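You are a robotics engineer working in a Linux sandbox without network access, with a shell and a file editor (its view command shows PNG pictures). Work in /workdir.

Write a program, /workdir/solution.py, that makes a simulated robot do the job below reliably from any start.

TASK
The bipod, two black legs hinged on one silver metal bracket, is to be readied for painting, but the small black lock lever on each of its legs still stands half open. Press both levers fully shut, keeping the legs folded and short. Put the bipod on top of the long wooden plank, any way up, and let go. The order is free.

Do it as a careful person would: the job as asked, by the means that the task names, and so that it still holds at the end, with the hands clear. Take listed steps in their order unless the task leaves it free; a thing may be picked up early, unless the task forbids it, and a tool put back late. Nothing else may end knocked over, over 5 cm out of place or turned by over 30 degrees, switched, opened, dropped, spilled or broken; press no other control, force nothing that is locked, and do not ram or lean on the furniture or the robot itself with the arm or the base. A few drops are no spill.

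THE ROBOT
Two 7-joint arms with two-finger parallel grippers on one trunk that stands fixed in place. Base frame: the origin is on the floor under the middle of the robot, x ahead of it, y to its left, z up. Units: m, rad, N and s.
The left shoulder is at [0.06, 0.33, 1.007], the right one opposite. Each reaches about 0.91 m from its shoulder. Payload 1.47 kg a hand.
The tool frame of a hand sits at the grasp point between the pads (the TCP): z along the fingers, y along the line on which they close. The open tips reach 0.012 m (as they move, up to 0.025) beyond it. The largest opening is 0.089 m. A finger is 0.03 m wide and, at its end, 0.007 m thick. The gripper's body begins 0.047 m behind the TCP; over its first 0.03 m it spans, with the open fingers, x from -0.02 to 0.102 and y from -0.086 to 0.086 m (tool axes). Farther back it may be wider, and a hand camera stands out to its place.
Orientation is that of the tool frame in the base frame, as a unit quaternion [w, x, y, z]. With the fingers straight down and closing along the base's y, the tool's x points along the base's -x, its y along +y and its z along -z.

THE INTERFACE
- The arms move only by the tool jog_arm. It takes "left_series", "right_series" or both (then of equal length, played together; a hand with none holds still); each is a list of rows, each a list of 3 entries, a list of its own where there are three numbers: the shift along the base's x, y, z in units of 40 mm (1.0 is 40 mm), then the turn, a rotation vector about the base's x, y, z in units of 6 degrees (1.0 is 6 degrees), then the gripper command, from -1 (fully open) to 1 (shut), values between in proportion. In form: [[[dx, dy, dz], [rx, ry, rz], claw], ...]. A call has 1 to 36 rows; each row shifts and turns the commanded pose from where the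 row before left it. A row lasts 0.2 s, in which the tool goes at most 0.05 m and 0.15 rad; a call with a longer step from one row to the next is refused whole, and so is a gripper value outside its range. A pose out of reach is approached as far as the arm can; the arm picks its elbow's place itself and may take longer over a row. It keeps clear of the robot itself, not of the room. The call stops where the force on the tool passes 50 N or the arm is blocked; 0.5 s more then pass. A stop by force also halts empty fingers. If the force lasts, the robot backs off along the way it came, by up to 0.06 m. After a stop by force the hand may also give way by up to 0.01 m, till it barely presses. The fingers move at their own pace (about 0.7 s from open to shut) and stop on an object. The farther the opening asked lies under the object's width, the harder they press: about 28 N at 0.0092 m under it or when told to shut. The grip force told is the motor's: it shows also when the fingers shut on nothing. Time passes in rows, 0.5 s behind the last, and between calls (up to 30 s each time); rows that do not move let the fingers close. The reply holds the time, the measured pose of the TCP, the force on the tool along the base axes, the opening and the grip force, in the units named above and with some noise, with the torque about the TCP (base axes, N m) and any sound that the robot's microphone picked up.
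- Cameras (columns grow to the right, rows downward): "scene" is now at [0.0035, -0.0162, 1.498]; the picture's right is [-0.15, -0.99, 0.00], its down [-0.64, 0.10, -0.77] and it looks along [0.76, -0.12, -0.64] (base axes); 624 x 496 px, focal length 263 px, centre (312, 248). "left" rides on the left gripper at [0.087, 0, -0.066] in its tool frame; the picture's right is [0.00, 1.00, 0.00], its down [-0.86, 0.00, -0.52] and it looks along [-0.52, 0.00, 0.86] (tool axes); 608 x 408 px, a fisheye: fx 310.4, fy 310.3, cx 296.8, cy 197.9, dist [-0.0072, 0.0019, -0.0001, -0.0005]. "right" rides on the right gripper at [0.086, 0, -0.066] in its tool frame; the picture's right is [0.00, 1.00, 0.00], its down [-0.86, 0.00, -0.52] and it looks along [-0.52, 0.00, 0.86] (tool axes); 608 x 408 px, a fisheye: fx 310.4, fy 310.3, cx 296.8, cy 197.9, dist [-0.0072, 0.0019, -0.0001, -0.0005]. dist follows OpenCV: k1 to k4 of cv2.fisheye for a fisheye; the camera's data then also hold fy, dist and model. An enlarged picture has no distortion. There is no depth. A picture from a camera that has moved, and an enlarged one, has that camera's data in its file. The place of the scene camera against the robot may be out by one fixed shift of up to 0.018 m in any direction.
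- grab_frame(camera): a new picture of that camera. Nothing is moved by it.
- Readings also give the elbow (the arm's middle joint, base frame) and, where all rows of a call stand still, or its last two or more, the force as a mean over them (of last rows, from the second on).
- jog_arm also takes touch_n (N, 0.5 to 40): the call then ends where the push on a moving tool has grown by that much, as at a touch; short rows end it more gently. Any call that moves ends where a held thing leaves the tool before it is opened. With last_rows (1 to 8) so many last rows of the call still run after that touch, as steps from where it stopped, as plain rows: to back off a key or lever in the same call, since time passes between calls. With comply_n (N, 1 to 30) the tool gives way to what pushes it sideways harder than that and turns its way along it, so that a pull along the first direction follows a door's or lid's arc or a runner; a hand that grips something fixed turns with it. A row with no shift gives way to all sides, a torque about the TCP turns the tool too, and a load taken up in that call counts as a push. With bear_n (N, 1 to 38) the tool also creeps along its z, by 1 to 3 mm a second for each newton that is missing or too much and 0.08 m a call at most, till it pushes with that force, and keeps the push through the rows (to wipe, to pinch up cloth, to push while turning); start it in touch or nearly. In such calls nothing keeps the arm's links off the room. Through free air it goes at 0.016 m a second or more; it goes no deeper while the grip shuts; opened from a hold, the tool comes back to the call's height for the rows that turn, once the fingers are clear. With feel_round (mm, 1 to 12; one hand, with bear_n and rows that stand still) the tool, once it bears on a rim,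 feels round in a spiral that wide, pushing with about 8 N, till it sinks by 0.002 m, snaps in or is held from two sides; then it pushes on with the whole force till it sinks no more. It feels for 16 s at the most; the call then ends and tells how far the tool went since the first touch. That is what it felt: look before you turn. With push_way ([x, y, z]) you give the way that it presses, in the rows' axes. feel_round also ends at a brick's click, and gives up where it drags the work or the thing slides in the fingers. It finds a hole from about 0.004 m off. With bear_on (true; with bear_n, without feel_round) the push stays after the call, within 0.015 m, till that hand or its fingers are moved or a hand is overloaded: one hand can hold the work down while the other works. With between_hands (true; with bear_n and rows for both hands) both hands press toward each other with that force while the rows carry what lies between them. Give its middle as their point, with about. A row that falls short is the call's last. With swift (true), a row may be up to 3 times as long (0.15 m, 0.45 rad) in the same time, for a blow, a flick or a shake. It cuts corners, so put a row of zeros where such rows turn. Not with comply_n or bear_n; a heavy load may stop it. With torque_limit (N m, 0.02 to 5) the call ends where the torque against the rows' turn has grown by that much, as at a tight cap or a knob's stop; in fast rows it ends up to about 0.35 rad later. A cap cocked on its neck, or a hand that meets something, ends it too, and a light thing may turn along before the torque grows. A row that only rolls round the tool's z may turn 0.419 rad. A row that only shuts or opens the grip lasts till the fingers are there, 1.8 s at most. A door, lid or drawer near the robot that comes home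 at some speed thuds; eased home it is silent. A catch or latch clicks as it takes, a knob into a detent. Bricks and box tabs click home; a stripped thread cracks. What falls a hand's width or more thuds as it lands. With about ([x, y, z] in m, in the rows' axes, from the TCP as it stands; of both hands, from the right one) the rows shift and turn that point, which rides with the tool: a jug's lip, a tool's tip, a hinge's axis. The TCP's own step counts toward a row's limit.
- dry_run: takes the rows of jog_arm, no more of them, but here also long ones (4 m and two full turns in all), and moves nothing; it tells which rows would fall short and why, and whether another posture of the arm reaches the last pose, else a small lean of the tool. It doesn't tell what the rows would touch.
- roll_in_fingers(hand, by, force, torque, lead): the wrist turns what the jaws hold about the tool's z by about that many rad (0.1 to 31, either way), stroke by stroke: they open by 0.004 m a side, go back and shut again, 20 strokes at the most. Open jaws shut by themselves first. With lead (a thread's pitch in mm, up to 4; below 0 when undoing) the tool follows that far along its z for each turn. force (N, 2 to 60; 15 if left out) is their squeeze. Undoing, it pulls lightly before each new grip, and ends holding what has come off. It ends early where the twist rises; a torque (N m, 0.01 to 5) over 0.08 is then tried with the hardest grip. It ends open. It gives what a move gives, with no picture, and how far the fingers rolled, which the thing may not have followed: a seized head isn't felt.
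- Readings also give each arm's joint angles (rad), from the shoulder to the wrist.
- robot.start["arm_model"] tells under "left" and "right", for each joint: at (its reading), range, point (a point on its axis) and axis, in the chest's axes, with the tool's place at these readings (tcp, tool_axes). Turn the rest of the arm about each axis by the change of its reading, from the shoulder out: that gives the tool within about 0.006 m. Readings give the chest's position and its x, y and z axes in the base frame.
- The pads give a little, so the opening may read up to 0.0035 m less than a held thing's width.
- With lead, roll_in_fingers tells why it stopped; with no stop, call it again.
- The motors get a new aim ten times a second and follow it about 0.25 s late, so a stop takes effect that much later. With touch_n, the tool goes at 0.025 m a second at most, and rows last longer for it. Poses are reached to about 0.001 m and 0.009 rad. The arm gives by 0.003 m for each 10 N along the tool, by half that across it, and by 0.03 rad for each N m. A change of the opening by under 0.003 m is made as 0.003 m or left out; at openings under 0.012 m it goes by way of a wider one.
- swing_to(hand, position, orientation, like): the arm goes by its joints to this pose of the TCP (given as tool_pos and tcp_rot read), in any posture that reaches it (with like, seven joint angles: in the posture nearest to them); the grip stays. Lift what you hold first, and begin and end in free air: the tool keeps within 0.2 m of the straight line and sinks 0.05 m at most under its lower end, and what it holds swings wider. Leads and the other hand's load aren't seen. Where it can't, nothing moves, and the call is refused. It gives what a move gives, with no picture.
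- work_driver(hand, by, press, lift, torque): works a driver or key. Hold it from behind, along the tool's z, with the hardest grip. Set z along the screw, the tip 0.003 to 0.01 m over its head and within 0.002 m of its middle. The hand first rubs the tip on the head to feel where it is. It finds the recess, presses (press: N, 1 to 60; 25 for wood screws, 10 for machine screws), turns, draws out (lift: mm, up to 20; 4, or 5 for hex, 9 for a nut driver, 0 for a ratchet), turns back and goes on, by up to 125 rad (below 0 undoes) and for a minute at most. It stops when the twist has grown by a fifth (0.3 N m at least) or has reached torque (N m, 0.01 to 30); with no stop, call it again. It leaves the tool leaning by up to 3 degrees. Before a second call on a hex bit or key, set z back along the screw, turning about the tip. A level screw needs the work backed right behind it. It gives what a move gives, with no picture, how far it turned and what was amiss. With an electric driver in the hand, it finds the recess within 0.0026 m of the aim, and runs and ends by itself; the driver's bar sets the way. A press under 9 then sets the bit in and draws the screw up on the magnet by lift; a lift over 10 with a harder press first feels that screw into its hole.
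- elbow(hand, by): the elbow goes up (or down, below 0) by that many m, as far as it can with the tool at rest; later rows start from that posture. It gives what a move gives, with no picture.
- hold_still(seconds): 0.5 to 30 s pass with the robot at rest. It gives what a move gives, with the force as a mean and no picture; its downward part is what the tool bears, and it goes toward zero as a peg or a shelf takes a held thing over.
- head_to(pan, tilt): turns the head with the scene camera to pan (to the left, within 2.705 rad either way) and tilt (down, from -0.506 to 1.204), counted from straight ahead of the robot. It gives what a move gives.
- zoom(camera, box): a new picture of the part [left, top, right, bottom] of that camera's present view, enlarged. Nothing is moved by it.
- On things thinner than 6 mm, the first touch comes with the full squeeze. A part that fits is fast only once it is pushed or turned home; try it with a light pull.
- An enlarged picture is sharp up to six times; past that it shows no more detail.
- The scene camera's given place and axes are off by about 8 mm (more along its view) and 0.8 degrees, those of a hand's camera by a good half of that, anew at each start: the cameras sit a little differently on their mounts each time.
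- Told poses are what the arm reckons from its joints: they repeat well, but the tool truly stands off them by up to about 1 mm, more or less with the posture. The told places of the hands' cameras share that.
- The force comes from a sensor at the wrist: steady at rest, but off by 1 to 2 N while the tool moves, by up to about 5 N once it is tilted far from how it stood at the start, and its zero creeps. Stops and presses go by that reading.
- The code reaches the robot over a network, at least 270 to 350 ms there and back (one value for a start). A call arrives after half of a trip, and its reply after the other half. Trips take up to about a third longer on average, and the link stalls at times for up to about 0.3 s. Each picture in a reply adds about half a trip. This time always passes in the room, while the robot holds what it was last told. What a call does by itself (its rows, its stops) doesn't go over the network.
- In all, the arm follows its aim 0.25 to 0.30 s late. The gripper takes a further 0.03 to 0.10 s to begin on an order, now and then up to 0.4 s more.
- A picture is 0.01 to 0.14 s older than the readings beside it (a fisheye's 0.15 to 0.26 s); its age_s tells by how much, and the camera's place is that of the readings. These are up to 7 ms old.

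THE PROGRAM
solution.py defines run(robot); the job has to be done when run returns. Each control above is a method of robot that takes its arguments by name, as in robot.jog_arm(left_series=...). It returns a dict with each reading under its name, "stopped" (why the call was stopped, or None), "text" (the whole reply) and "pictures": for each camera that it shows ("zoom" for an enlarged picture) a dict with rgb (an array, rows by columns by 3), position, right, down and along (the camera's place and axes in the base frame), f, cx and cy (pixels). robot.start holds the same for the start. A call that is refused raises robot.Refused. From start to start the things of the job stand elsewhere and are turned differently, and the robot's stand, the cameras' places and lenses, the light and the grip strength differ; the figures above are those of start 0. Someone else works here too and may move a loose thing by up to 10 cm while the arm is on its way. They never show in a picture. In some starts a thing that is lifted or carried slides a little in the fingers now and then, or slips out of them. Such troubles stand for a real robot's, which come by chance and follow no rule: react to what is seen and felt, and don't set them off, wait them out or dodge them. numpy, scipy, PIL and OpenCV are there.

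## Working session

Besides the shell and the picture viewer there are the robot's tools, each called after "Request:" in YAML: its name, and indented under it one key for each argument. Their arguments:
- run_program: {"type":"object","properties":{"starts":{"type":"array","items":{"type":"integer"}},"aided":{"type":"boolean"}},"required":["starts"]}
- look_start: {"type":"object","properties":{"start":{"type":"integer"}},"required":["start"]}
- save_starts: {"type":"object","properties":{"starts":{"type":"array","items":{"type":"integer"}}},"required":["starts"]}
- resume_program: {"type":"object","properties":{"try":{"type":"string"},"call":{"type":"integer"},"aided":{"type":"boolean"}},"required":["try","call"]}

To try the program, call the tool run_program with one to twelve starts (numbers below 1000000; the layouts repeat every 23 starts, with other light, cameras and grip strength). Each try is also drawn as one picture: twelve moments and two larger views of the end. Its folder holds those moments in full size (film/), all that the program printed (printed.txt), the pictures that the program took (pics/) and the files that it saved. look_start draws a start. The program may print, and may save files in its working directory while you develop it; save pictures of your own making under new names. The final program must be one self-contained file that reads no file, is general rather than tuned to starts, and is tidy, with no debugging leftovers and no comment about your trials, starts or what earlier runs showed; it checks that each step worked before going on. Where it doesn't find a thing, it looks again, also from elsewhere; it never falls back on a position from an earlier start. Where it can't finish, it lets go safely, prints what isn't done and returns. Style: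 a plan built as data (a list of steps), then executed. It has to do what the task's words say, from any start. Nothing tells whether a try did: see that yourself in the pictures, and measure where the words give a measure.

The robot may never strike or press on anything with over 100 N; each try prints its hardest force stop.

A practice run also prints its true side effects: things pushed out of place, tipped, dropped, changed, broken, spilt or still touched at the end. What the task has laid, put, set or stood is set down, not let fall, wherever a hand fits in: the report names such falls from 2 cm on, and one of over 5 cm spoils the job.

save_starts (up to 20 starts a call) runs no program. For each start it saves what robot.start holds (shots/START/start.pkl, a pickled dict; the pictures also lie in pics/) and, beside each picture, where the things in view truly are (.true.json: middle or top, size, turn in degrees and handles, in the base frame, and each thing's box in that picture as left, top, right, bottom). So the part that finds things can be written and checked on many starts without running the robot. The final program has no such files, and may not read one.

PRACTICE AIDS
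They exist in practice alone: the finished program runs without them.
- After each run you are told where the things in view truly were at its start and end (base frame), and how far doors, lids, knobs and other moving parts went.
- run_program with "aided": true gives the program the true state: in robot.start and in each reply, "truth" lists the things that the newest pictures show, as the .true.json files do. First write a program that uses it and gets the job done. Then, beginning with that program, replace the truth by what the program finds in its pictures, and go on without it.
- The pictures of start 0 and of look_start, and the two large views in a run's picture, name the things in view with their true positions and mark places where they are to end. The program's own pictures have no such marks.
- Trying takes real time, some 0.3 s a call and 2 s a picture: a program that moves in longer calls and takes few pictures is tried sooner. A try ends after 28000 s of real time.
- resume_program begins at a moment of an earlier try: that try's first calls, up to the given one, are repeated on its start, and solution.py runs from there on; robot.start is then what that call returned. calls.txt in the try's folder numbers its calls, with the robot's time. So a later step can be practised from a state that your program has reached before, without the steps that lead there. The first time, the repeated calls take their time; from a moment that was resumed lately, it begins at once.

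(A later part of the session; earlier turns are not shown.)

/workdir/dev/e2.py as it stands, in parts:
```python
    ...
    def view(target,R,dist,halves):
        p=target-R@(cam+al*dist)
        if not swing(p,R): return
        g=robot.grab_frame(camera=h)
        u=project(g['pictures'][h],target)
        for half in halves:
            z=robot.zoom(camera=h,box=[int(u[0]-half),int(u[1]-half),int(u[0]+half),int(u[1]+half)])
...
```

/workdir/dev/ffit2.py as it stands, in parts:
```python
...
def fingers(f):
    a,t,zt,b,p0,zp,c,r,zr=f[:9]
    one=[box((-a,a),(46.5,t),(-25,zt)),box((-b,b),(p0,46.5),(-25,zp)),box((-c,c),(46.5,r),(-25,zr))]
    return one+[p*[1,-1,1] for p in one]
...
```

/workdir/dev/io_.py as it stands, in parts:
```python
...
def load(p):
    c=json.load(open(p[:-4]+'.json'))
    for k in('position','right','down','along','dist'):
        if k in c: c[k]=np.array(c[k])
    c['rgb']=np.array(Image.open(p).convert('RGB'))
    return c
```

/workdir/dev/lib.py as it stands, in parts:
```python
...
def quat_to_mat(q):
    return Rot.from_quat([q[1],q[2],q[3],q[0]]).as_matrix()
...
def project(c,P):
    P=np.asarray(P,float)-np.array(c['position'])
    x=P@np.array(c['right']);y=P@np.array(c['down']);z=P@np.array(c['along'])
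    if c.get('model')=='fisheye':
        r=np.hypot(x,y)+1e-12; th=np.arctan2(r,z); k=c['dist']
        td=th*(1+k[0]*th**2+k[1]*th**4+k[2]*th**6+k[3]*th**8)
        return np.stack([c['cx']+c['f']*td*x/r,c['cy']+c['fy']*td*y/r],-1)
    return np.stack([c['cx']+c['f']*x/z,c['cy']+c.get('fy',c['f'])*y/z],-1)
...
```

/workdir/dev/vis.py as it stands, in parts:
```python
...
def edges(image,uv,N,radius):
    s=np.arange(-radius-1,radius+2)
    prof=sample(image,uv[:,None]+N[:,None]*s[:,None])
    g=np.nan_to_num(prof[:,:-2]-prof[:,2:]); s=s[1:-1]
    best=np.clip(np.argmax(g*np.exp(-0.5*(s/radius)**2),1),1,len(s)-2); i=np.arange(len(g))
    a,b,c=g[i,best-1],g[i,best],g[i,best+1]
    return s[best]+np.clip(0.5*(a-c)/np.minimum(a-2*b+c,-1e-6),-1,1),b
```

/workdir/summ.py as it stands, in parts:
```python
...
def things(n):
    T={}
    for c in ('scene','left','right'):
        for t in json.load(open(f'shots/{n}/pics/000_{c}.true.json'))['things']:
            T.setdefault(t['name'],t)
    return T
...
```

View /workdir/pics/a.png

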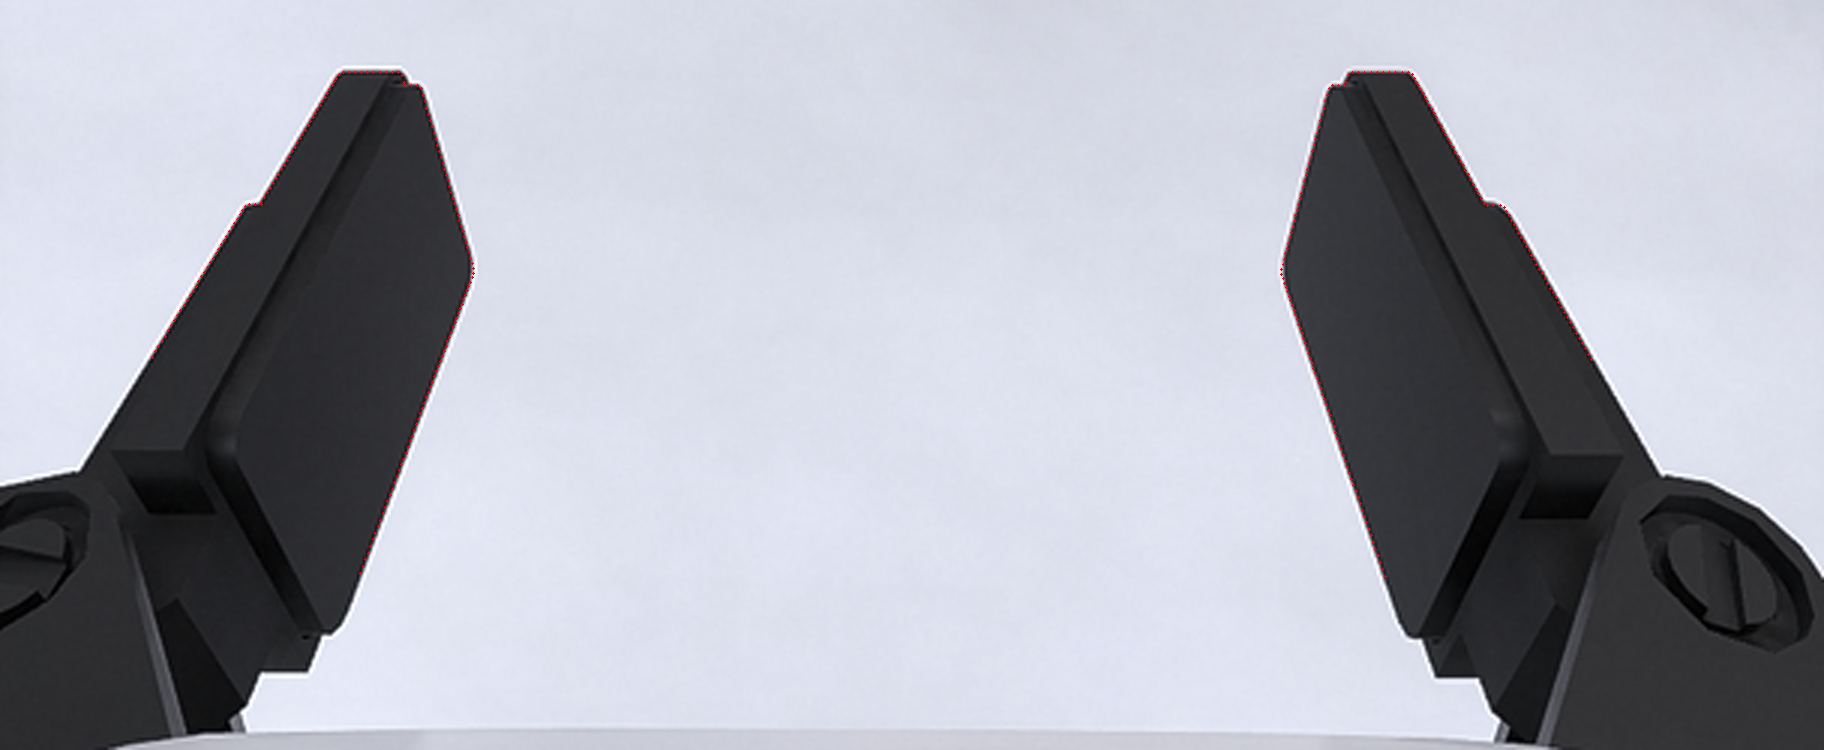

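```bash
cd /workdir; cat > dev/a_vision.py <<'E'
"""Shut both lock levers of the bipod, then lay the bipod on the long plank."""
from collections import Counter, namedtuple
from functools import partial
from itertools import product

import cv2
import numpy as np
from scipy.spatial.transform import Rotation

BENCH = 0.80                              # height at which the search for things begins
PLANK_SIZE = np.array([0.38, 0.089, 0.038])
CAMERA = np.array([0.0865, 0.0, -0.066])  # hand camera, in the tool frame
CAMERA_TILT = 0.543                       # between its view and the fingers
WIDE_OPEN = 0.0888
FINGER_TIP = 0.025                        # beyond the TCP, with the fingers nearly shut
FINGER_HALF_WIDTH = 0.015


class Setback(Exception):
    """A step did not go as meant."""


# ---------------------------------------------------------------- geometry

def frame(place=(0, 0, 0), turn=(0, 0, 0)):
    pose = np.eye(4)
    pose[:3, :3] = cv2.Rodrigues(np.array(turn, float))[0]
    pose[:3, 3] = place
    return pose


def apply(pose, points):
    return np.asarray(points, float) @ pose[:3, :3].T + pose[:3, 3]


def raised(pose, height):
    return frame((0, 0, height)) @ pose


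def wrap(angle):
    return (angle + np.pi) % (2 * np.pi) - np.pi


def level_way(yaw):
    return np.array([np.cos(yaw), np.sin(yaw), 0.0])


def heading(pose):
    return np.arctan2(pose[1, 0], pose[0, 0])


def roll_of(pose):
    return np.arctan2(pose[2, 1], pose[2, 2])


def lying(place, yaw, roll=0.0):
    return frame(place, (0, 0, yaw)) @ frame(turn=(roll, 0, 0))


def tool_pose(place, yaw, lean=0.0):
    """Fingers down, camera toward yaw; lean swings the fingertips toward yaw too."""
    return frame(place, (0, 0, yaw)) @ frame(turn=(0, -lean, 0)) @ np.diag([1.0, -1, -1, 1])


def tool_angles(pose):
    return np.array([np.arctan2(pose[0, 1], -pose[1, 1]), np.arctan2(pose[2, 0], -pose[2, 2])])


# ---------------------------------------------------------------- shapes (given in mm)

# Convex parts: crisp ones have exact outlines, rough ones only the thing's colour,
# and blank ones tell nothing but hide what lies behind them.
Shape = namedtuple("Shape", "crisp rough blank")


def box(xs, ys, zs):
    return np.array(list(product(xs, ys, zs))) / 1000


def prism(xs, section):
    return np.array([(x, y, z) for x in xs for y, z in section]) / 1000


def ball(centre, radius):
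    ways = np.array([way for way in product((-1, 0, 1), repeat=3) if any(way)], float)
    return (centre + radius * ways / np.linalg.norm(ways, axis=1, keepdims=True)) / 1000


def mirrored(parts):
    return parts + [part * (1, -1, 1) for part in parts]


# The bipod's frame lies in its middle: x runs from the feet to the bracket, and z is up
# while it rests on the bracket's base.
LEG_PARTS = [
    prism((5, -94), [(-7.4, -5.5), (-4.5, 8.1), (3.7, 6.5), (5.9, 1.4), (2.7, -5.7), (-2.3, -8.4)]),
    prism((-94.5, -121.6), [(-10, -5.9), (-6.1, 11.4), (4.7, 9.9), (8.7, 3.4), (6.3, -6.5), (-2.8, -10.3)]),
    prism((-122, -140), [(-6.2, -4.3), (-3.7, 7), (2.9, 5.6), (4.8, 1.6), (2.1, -4.8)]),
]
LEGS = ([apply(frame((0.0771, 0.012, 0.0002), (0, -0.021, -0.012)), part) for part in LEG_PARTS]
        + [apply(frame((0.0723, -0.0123, 0.0001), (0, 0.01, 0.024)), part * (1, -1, 1))
           for part in LEG_PARTS]
        + [prism((-22, -45), [(-7.3, 8.5), (-7.3, 19.9), (-10.9, 18.4), (-11, 11)]),
           prism((-23.2, -47.7), [(-25.1, 1.1), (-23.5, 4.3), (-20.8, -5.5), (-23.5, -7.1)])])
FEET = [(-76.6, 13.3, -2), (-80.8, -15.3, 0)]
BRACKET = prism((42, 92), [(-16, -15), (16, -15), (26.5, 25), (-26, 25)])
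BULK = np.vstack([*LEGS, BRACKET, *(ball(foot, 13) for foot in FEET)])

# parts: half open, about the hinge; press: the fingertip's place on the shut lever;
# view: the sideways step from which its outline shows best.
Lever = namedtuple("Lever", "hinge parts press view")
LEVERS = {
    "left": Lever(
        (-0.0315, 0.025, 0.0074),
        [prism((-12.8, 12.8), [(-7, 11.4), (3.4, 2.9), (4.8, -0.2), (3.8, -2.3), (-0.6, -4.7), (-4.2, -0.6)])],
        (-0.0315, 0.0165, 0.0105), -0.045),
    "right": Lever(
        (-0.0356, -0.0123, 0.0151),
        [prism((-12.8, 12.8), [(1.2, 3.5), (-1.9, 5.7), (-7.1, 6), (-8, 2.7), (-1.9, -0.9), (0, 0)]),
         prism((-12.8, 12.8), [(-6.5, 6), (-8.8, 5.4), (-12.7, 3.9), (-13, 1.9), (-8, 2.6)])],
        (-0.0356, -0.0255, 0.0115), 0.045),
}


def lever_parts(name, shut):
    hinge = frame(LEVERS[name].hinge, (np.pi / 4 * shut, 0, 0))
    return [apply(hinge, part) for part in LEVERS[name].parts]


def bipod_shape(shut):
    levers = [part for name in LEVERS for part in lever_parts(name, name in shut)]
    return Shape(LEGS + levers, [ball(foot, 12) for foot in FEET],
                 [BRACKET, *(ball(foot, 18) for foot in FEET)])


def underside(roll):
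    """How far the level bipod reaches below its middle."""
    return -apply(frame(turn=(roll, 0, 0)), BULK)[:, 2].min()


# The plank's frame lies in the middle of its top.
PLANK = Shape([np.array(list(product((-0.5, 0.5), (-0.5, 0.5), (-1, 0)))) * PLANK_SIZE], [], [])

OPEN_FINGERS = Shape(
    mirrored([box((-14.1, 14.1), (46.5, 52.5), (-25, 11.3)),
              box((-13.7, 13.7), (44.2, 46.5), (-25, 9.8)),
              box((-8.8, 8.8), (46.5, 57.6), (-25, -0.6))]),
    [], mirrored([box((-20, 20), (42, 90), (-60, -24))]))


def gripper_parts(opening):
    """A generous hull of what the hand camera sees of its own hand."""
    inner = opening * 500 - 1
    tip = np.interp(opening, (0.045, 0.07, WIDE_OPEN), (26, 21, 14))
    finger = box((-16, 16), (inner, inner + 16), (-45, tip))
    link = np.vstack([box((-19, 19), (inner, inner + 20), (-50, tip - 36)),
                      box((-19, 19), (inner + 20, inner + 60), (-60, tip - 54))])
    return mirrored([finger, link]) + [box((-25, 25), (-90, 90), (-70, -45))]


# ---------------------------------------------------------------- seeing

def sample(image, pixels):
    pixels = pixels.astype(np.float32)
    return cv2.remap(image, pixels[..., 0], pixels[..., 1], cv2.INTER_LINEAR, borderValue=(np.nan,) * 3)


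def paint(size, clouds):
    mask = np.zeros(size, np.uint8)
    for cloud in clouds:
        corners = np.round(np.clip(cloud, -2e4, 2e4) * 16).astype(np.int32)
        cv2.fillConvexPoly(mask, cv2.convexHull(corners), 1, shift=4)
    return mask


def grown(mask, pixels):
    return cv2.dilate(mask, cv2.getStructuringElement(cv2.MORPH_ELLIPSE, (2 * pixels + 1,) * 2))


def fisheye_pixels(lens, x, y):
    """Where a fisheye picture shows the rays (x, y, 1)."""
    radius = np.hypot(x, y) + 1e-12
    angle = np.arctan(radius)
    scale = angle * np.polyval([*lens["dist"][::-1], 1], angle ** 2) / radius
    return np.stack([lens["cx"] + lens["f"] * x * scale, lens["cy"] + lens["fy"] * y * scale], -1)


class View:
    """A picture as a pinhole camera's, with maps of how black and how wooden each pixel is."""

    def __init__(self, picture, correction=np.eye(4), hidden=()):
        self.position = apply(correction, picture["position"])
        self.axes = np.array([picture[axis] for axis in ("right", "down", "along")]) @ correction[:3, :3].T
        rgb = cv2.GaussianBlur(picture["rgb"].astype(np.float32), (0, 0), 0.7)
        self.focal, self.centre = picture["f"], np.array([picture["cx"], picture["cy"]])
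        if picture.get("model") == "fisheye":
            self.focal, self.centre = 380.0, np.array([540.0, 320.0])
            y, x = (np.mgrid[:640, :1080] - self.centre[::-1, None, None]) / self.focal
            rgb = sample(rgb, fisheye_pixels(picture, x, y))
        self.size = rgb.shape[:2]
        rgb[paint(self.size, [self.project(part) for part in hidden]) > 0] = np.nan
        seen = rgb[::4, ::4][np.isfinite(rgb[::4, ::4, 0])]
        bright = seen[seen[:, 2] >= np.percentile(seen[:, 2], 80)]
        self.rgb = rgb / np.median(bright, axis=0)
        red, green, blue = np.moveaxis(self.rgb, -1, 0)
        self.black = np.clip((0.68 - red) / 0.53, 0, 1)
        self.wood = np.clip(((green - blue) / (green + blue + 0.2) - 0.02) / 0.13, 0, 1)

    def project(self, points):
        local = (points - self.position) @ self.axes.T
        return self.centre + self.focal * local[..., :2] / np.maximum(local[..., 2:], 1e-3)

    def silhouette(self, parts, pose):
        return paint(self.size, [self.project(apply(pose, part)) for part in parts])

    def pixels_per_metre(self, point):
        return self.focal / max((point - self.position) @ self.axes[2], 0.05)

    def from_above(self, image, centre, cells, cell):
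        """The image laid on the level plane through centre; columns run along x, rows along y."""
        rows, columns = np.mgrid[-cells:cells + 1, -cells:cells + 1] * cell
        return sample(image, self.project(centre + np.stack([columns, rows, 0 * rows], -1)))


def search(view, image, shape, centre, extent, cell, count):
    """The likeliest level poses of a shape within extent of centre, the best first."""
    half = int(np.abs(np.vstack(shape.crisp + shape.rough)).max() / cell * 1.1) + 12
    cells = int(extent / cell)
    evidence = np.nan_to_num(2 * view.from_above(image, centre, cells + half, cell) - 1)
    slant = (centre - view.position)[:2] / (view.position[2] - centre[2])
    yaws = np.radians(np.arange(0, 360, 6))

    def stamp(parts, yaw):
        turned = [apply(lying((0, 0, 0), yaw), part) for part in parts]
        return paint((2 * half + 1,) * 2, [(p[:, :2] + p[:, 2:] * slant) / cell + half for p in turned])

    scores = []
    for yaw in yaws:
        inside = stamp(shape.crisp + shape.rough, yaw)
        whole = inside | stamp(shape.blank, yaw)
        around = grown(whole, 5) - whole
        pattern = (inside / inside.sum() - around / around.sum()).astype(np.float32)
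        scores.append(cv2.matchTemplate(evidence, pattern, cv2.TM_CCORR))
    rows, columns = np.mgrid[-cells:cells + 1, -cells:cells + 1] * cell
    scores = np.array(scores) - 0.02 * np.hypot(rows, columns) / extent
    poses = []
    for _ in range(count):
        turn, row, column = np.unravel_index(scores.argmax(), scores.shape)
        shift = np.array([columns[row, column], rows[row, column], 0])
        poses.append(lying(centre + shift, yaws[turn]))
        alike = np.abs(wrap(yaws - yaws[turn])) < 1.6
        scores[alike[:, None, None] & (np.hypot(columns - shift[0], rows - shift[1]) < 0.06)] = -9
    return poses


def outline(view, shape, pose, spacing=5):
    """Points on the shape's visible outline, with their outward directions in the picture."""
    points, outward = [np.zeros((0, 3))], [np.zeros((0, 2))]
    for part in shape.crisp:
        pixels = view.project(apply(pose, part))
        ring = cv2.convexHull(pixels.astype(np.float32), returnPoints=False).ravel()
        run = pixels[np.roll(ring, -1)] - pixels[ring]
        length = np.linalg.norm(run, axis=1)
        counts = np.minimum(np.round(length / spacing), 200).astype(int)
        edge = np.repeat(np.arange(len(ring)), counts)
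        share = (np.arange(len(edge)) - (counts.cumsum() - counts)[edge] + 0.5) / counts[edge]
        points.append(part[ring][edge] + (part[np.roll(ring, -1)] - part[ring])[edge] * share[:, None])
        outward.append(run[edge, ::-1] * (1, -1) / length[edge, None])
    points, outward = np.vstack(points), np.vstack(outward)
    if not len(points):
        return points, outward
    covered = view.silhouette(shape.crisp + shape.blank, pose) + 0 * view.black
    beyond = view.project(apply(pose, points))[:, None] + outward[:, None] * np.array([[2.5], [5]])
    visible = sample(covered, beyond).sum(axis=1) < 0.3
    return points[visible], outward[visible]


def edge_gaps(image, pixels, outward, radius):
    """How far outward of each pixel the image falls off; NaN where it does not."""
    steps = np.arange(-radius - 1, radius + 2)
    profile = sample(image, pixels[:, None] + outward[:, None] * steps[:, None])
    fall, steps = np.nan_to_num(profile[:, :-2] - profile[:, 2:]), steps[1:-1]
    best = np.clip(np.argmax(fall * np.exp(-0.5 * (steps / radius) ** 2), axis=1), 1, len(steps) - 2)
    before, peak, after = (fall[np.arange(len(fall)), best + k] for k in (-1, 0, 1))
    gaps = steps[best] + np.clip(0.5 * (before - after) / np.minimum(before - 2 * peak + after, -1e-6), -1, 1)
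    return np.where(peak > 0.06, gaps, np.nan)


def support(view, image, points, outward, pose, slack):
    """The share of outline points that have an edge within slack (m)."""
    if len(points) < 6:
        return 0.0
    limit = max(1.2, slack * view.pixels_per_metre(apply(pose, points.mean(axis=0))))
    gaps = edge_gaps(image, view.project(apply(pose, points)), outward, int(limit) + 3)
    return float(np.mean(np.abs(gaps) < limit))


def fit(view, image, shape, guess, freedom, ranges):
    """Moves a pose till the shape's outline lies on the image's edges.

    freedom: how far it may shift along and turn about its own axes; ranges: how far edges
    are looked for in each round (m). Returns the pose and its outline's support.
    """
    change, pose = np.zeros(6), guess
    stiffness = 1 / np.square(freedom)
    for reach in ranges:
        points, outward = outline(view, shape, pose)
        if len(points) < 20:
            return pose, 0.0
        radius = max(3, int(reach * view.pixels_per_metre(apply(pose, points.mean(axis=0)))))
        pixels = view.project(apply(pose, points))
        gaps = edge_gaps(image, pixels, outward, radius)
        found = np.isfinite(gaps)
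        nudged = [guess @ frame(*np.split(change + 1e-5 * axis, 2)) for axis in np.eye(6)]
        slopes = np.array([((view.project(apply(p, points)) - pixels) * outward).sum(axis=1) / 1e-5
                           for p in nudged])[:, found]
        step = np.zeros(6)
        for spread in radius * np.array([1, 0.5, 0.3, 0.25]):
            weights = 100 / len(points) / (spread ** 2 + (gaps[found] - step @ slopes) ** 2)
            step = np.linalg.solve((slopes * weights) @ slopes.T + np.diag(stiffness),
                                   (slopes * weights) @ gaps[found] - stiffness * change)
        change += step
        pose = guess @ frame(*np.split(change, 2))
    return pose, support(view, image, *outline(view, shape, pose), pose, ranges[-1] / 2)


def finger_offset(view, tool):
    """The shift, in the tool frame, by which the camera misplaces its own open fingers."""
    shape = Shape(*([part - CAMERA for part in parts] for parts in OPEN_FINGERS))
    guesses = [tool @ frame(CAMERA + (0, y, z)) for y, z in product((0, -0.007, 0.007), (0, -0.008, 0.008))]
    fits = [fit(view, view.black, shape, guess, [0.008] * 3 + [0.006] * 3,
                (0.007, 0.005, 0.003, 0.002, 0.001, 0.001)) for guess in guesses]
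    pose, score = max(fits, key=lambda result: result[1])
    return np.linalg.inv(tool) @ pose @ frame(-CAMERA), score


def lever_looks_shut(view, pose, name):
    """Checks the stretch of the shut lever's outline that the open lever would hide."""
    points, outward = outline(view, bipod_shape({name}), pose, spacing=2)
    scale = view.pixels_per_metre(apply(pose, LEVERS[name].hinge))
    open_lever = view.silhouette(lever_parts(name, False), pose).astype(np.float32)
    beyond = view.project(apply(pose, points)) + outward * 0.0015 * scale
    telling = sample(open_lever, beyond[:, None])[:, 0] > 0.5
    return support(view, view.black, points[telling], outward[telling], pose, 0.0006)
E
cat > dev/t_cal.py <<'E'
import sys,time,pickle; sys.path.insert(0,'/workdir/dev')
from a_vision import *; from io_ import *; from summ import things
from lib import quat_to_mat
np.set_printoptions(precision=1,suppress=True,linewidth=170)
ims=[]
for n in range(12):
    s=pickle.load(open(f'shots/{n}/start.pkl','rb')); T=things(n)
    for h in('left','right'):
        tool=np.eye(4); tool[:3,:3]=quat_to_mat(s[h+'_tcp_rot']); tool[:3,3]=s[h+'_tool_pos']
        t=time.time(); v=View(s['pictures'][h]); off,sc=finger_offset(v,tool)
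        print(n,h,'%.2f'%sc,(apply(off,CAMERA)-CAMERA)*1000,np.degrees(Rotation.from_matrix(off[:3,:3]).as_rotvec()),'%.1fs'%(time.time()-t),end=' | ')
        v=View(s['pictures'][h],tool@np.linalg.inv(off)@np.linalg.inv(tool),[apply(tool,p) for p in gripper_parts(WIDE_OPEN)])
        if h=='left':
            b=T['bipod']; P=lying([*b['centre'][:2],0.8],np.radians(b['yaw']))@frame((-0.073,0,0.015))
            t=time.time()
            R=[fit(v,v.black,bipod_shape(()),g,(0.02,0.02,0.004,0.02,0.01,0.2),(0.008,0.005,0.003,0.002,0.0014)) for g in search(v,v.black,bipod_shape(()),P[:3,3]+[0.03,0.02,0],0.14,0.0025,3)]
            p,sc=max(R,key=lambda r:r[1])
            print(np.round([r[1] for r in R],2).tolist(),(p-P)[:3,3]*1000,'%.1f'%np.degrees(wrap(heading(p)-heading(P))),'%.1fs'%(time.time()-t))
        else:
            b=T['length of timber']; P=lying([*b['centre'][:2],0.838],np.radians(b['yaw']))
            t=time.time()
            R=[fit(v,v.wood,PLANK,g,(0.03,0.03,0.004,0.01,0.005,0.2),(0.025,0.015,0.008,0.004,0.003)) for g in search(v,v.wood,PLANK,P[:3,3]+[0.03,0.02,0],0.14,0.005,1)]
            p,sc=max(R,key=lambda r:r[1])
            print(np.round([r[1] for r in R],2).tolist(),(p-P)[:3,3]*1000,'%.1f'%np.degrees(wrap(2*(heading(p)-heading(P)))/2),'%.1fs'%(time.time()-t))
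        if n in(0,6,7) and h=='right':
            ims.append(np.hstack([np.nan_to_num(v.rgb*200,nan=60).clip(0,255),np.nan_to_num(np.dstack([v.wood,v.black,v.black*0])*255,nan=60)]).astype(np.uint8))
Image.fromarray(np.vstack(ims)).resize((1620,1440)).save('pics/a.png')
E
PYTHONPATH=. python3 dev/t_cal.py
```

```text
Traceback (most recent call last):
  File "/workdir/dev/t_cal.py", line 2, in <module>
    from a_vision import *; from io_ import *; from summ import things
    ^^^^^^^^^^^^^^^^^^^^^^
  File "/workdir/dev/a_vision.py", line 6, in <module>
    import cv2
ModuleNotFoundError: No module named 'cv2'
```

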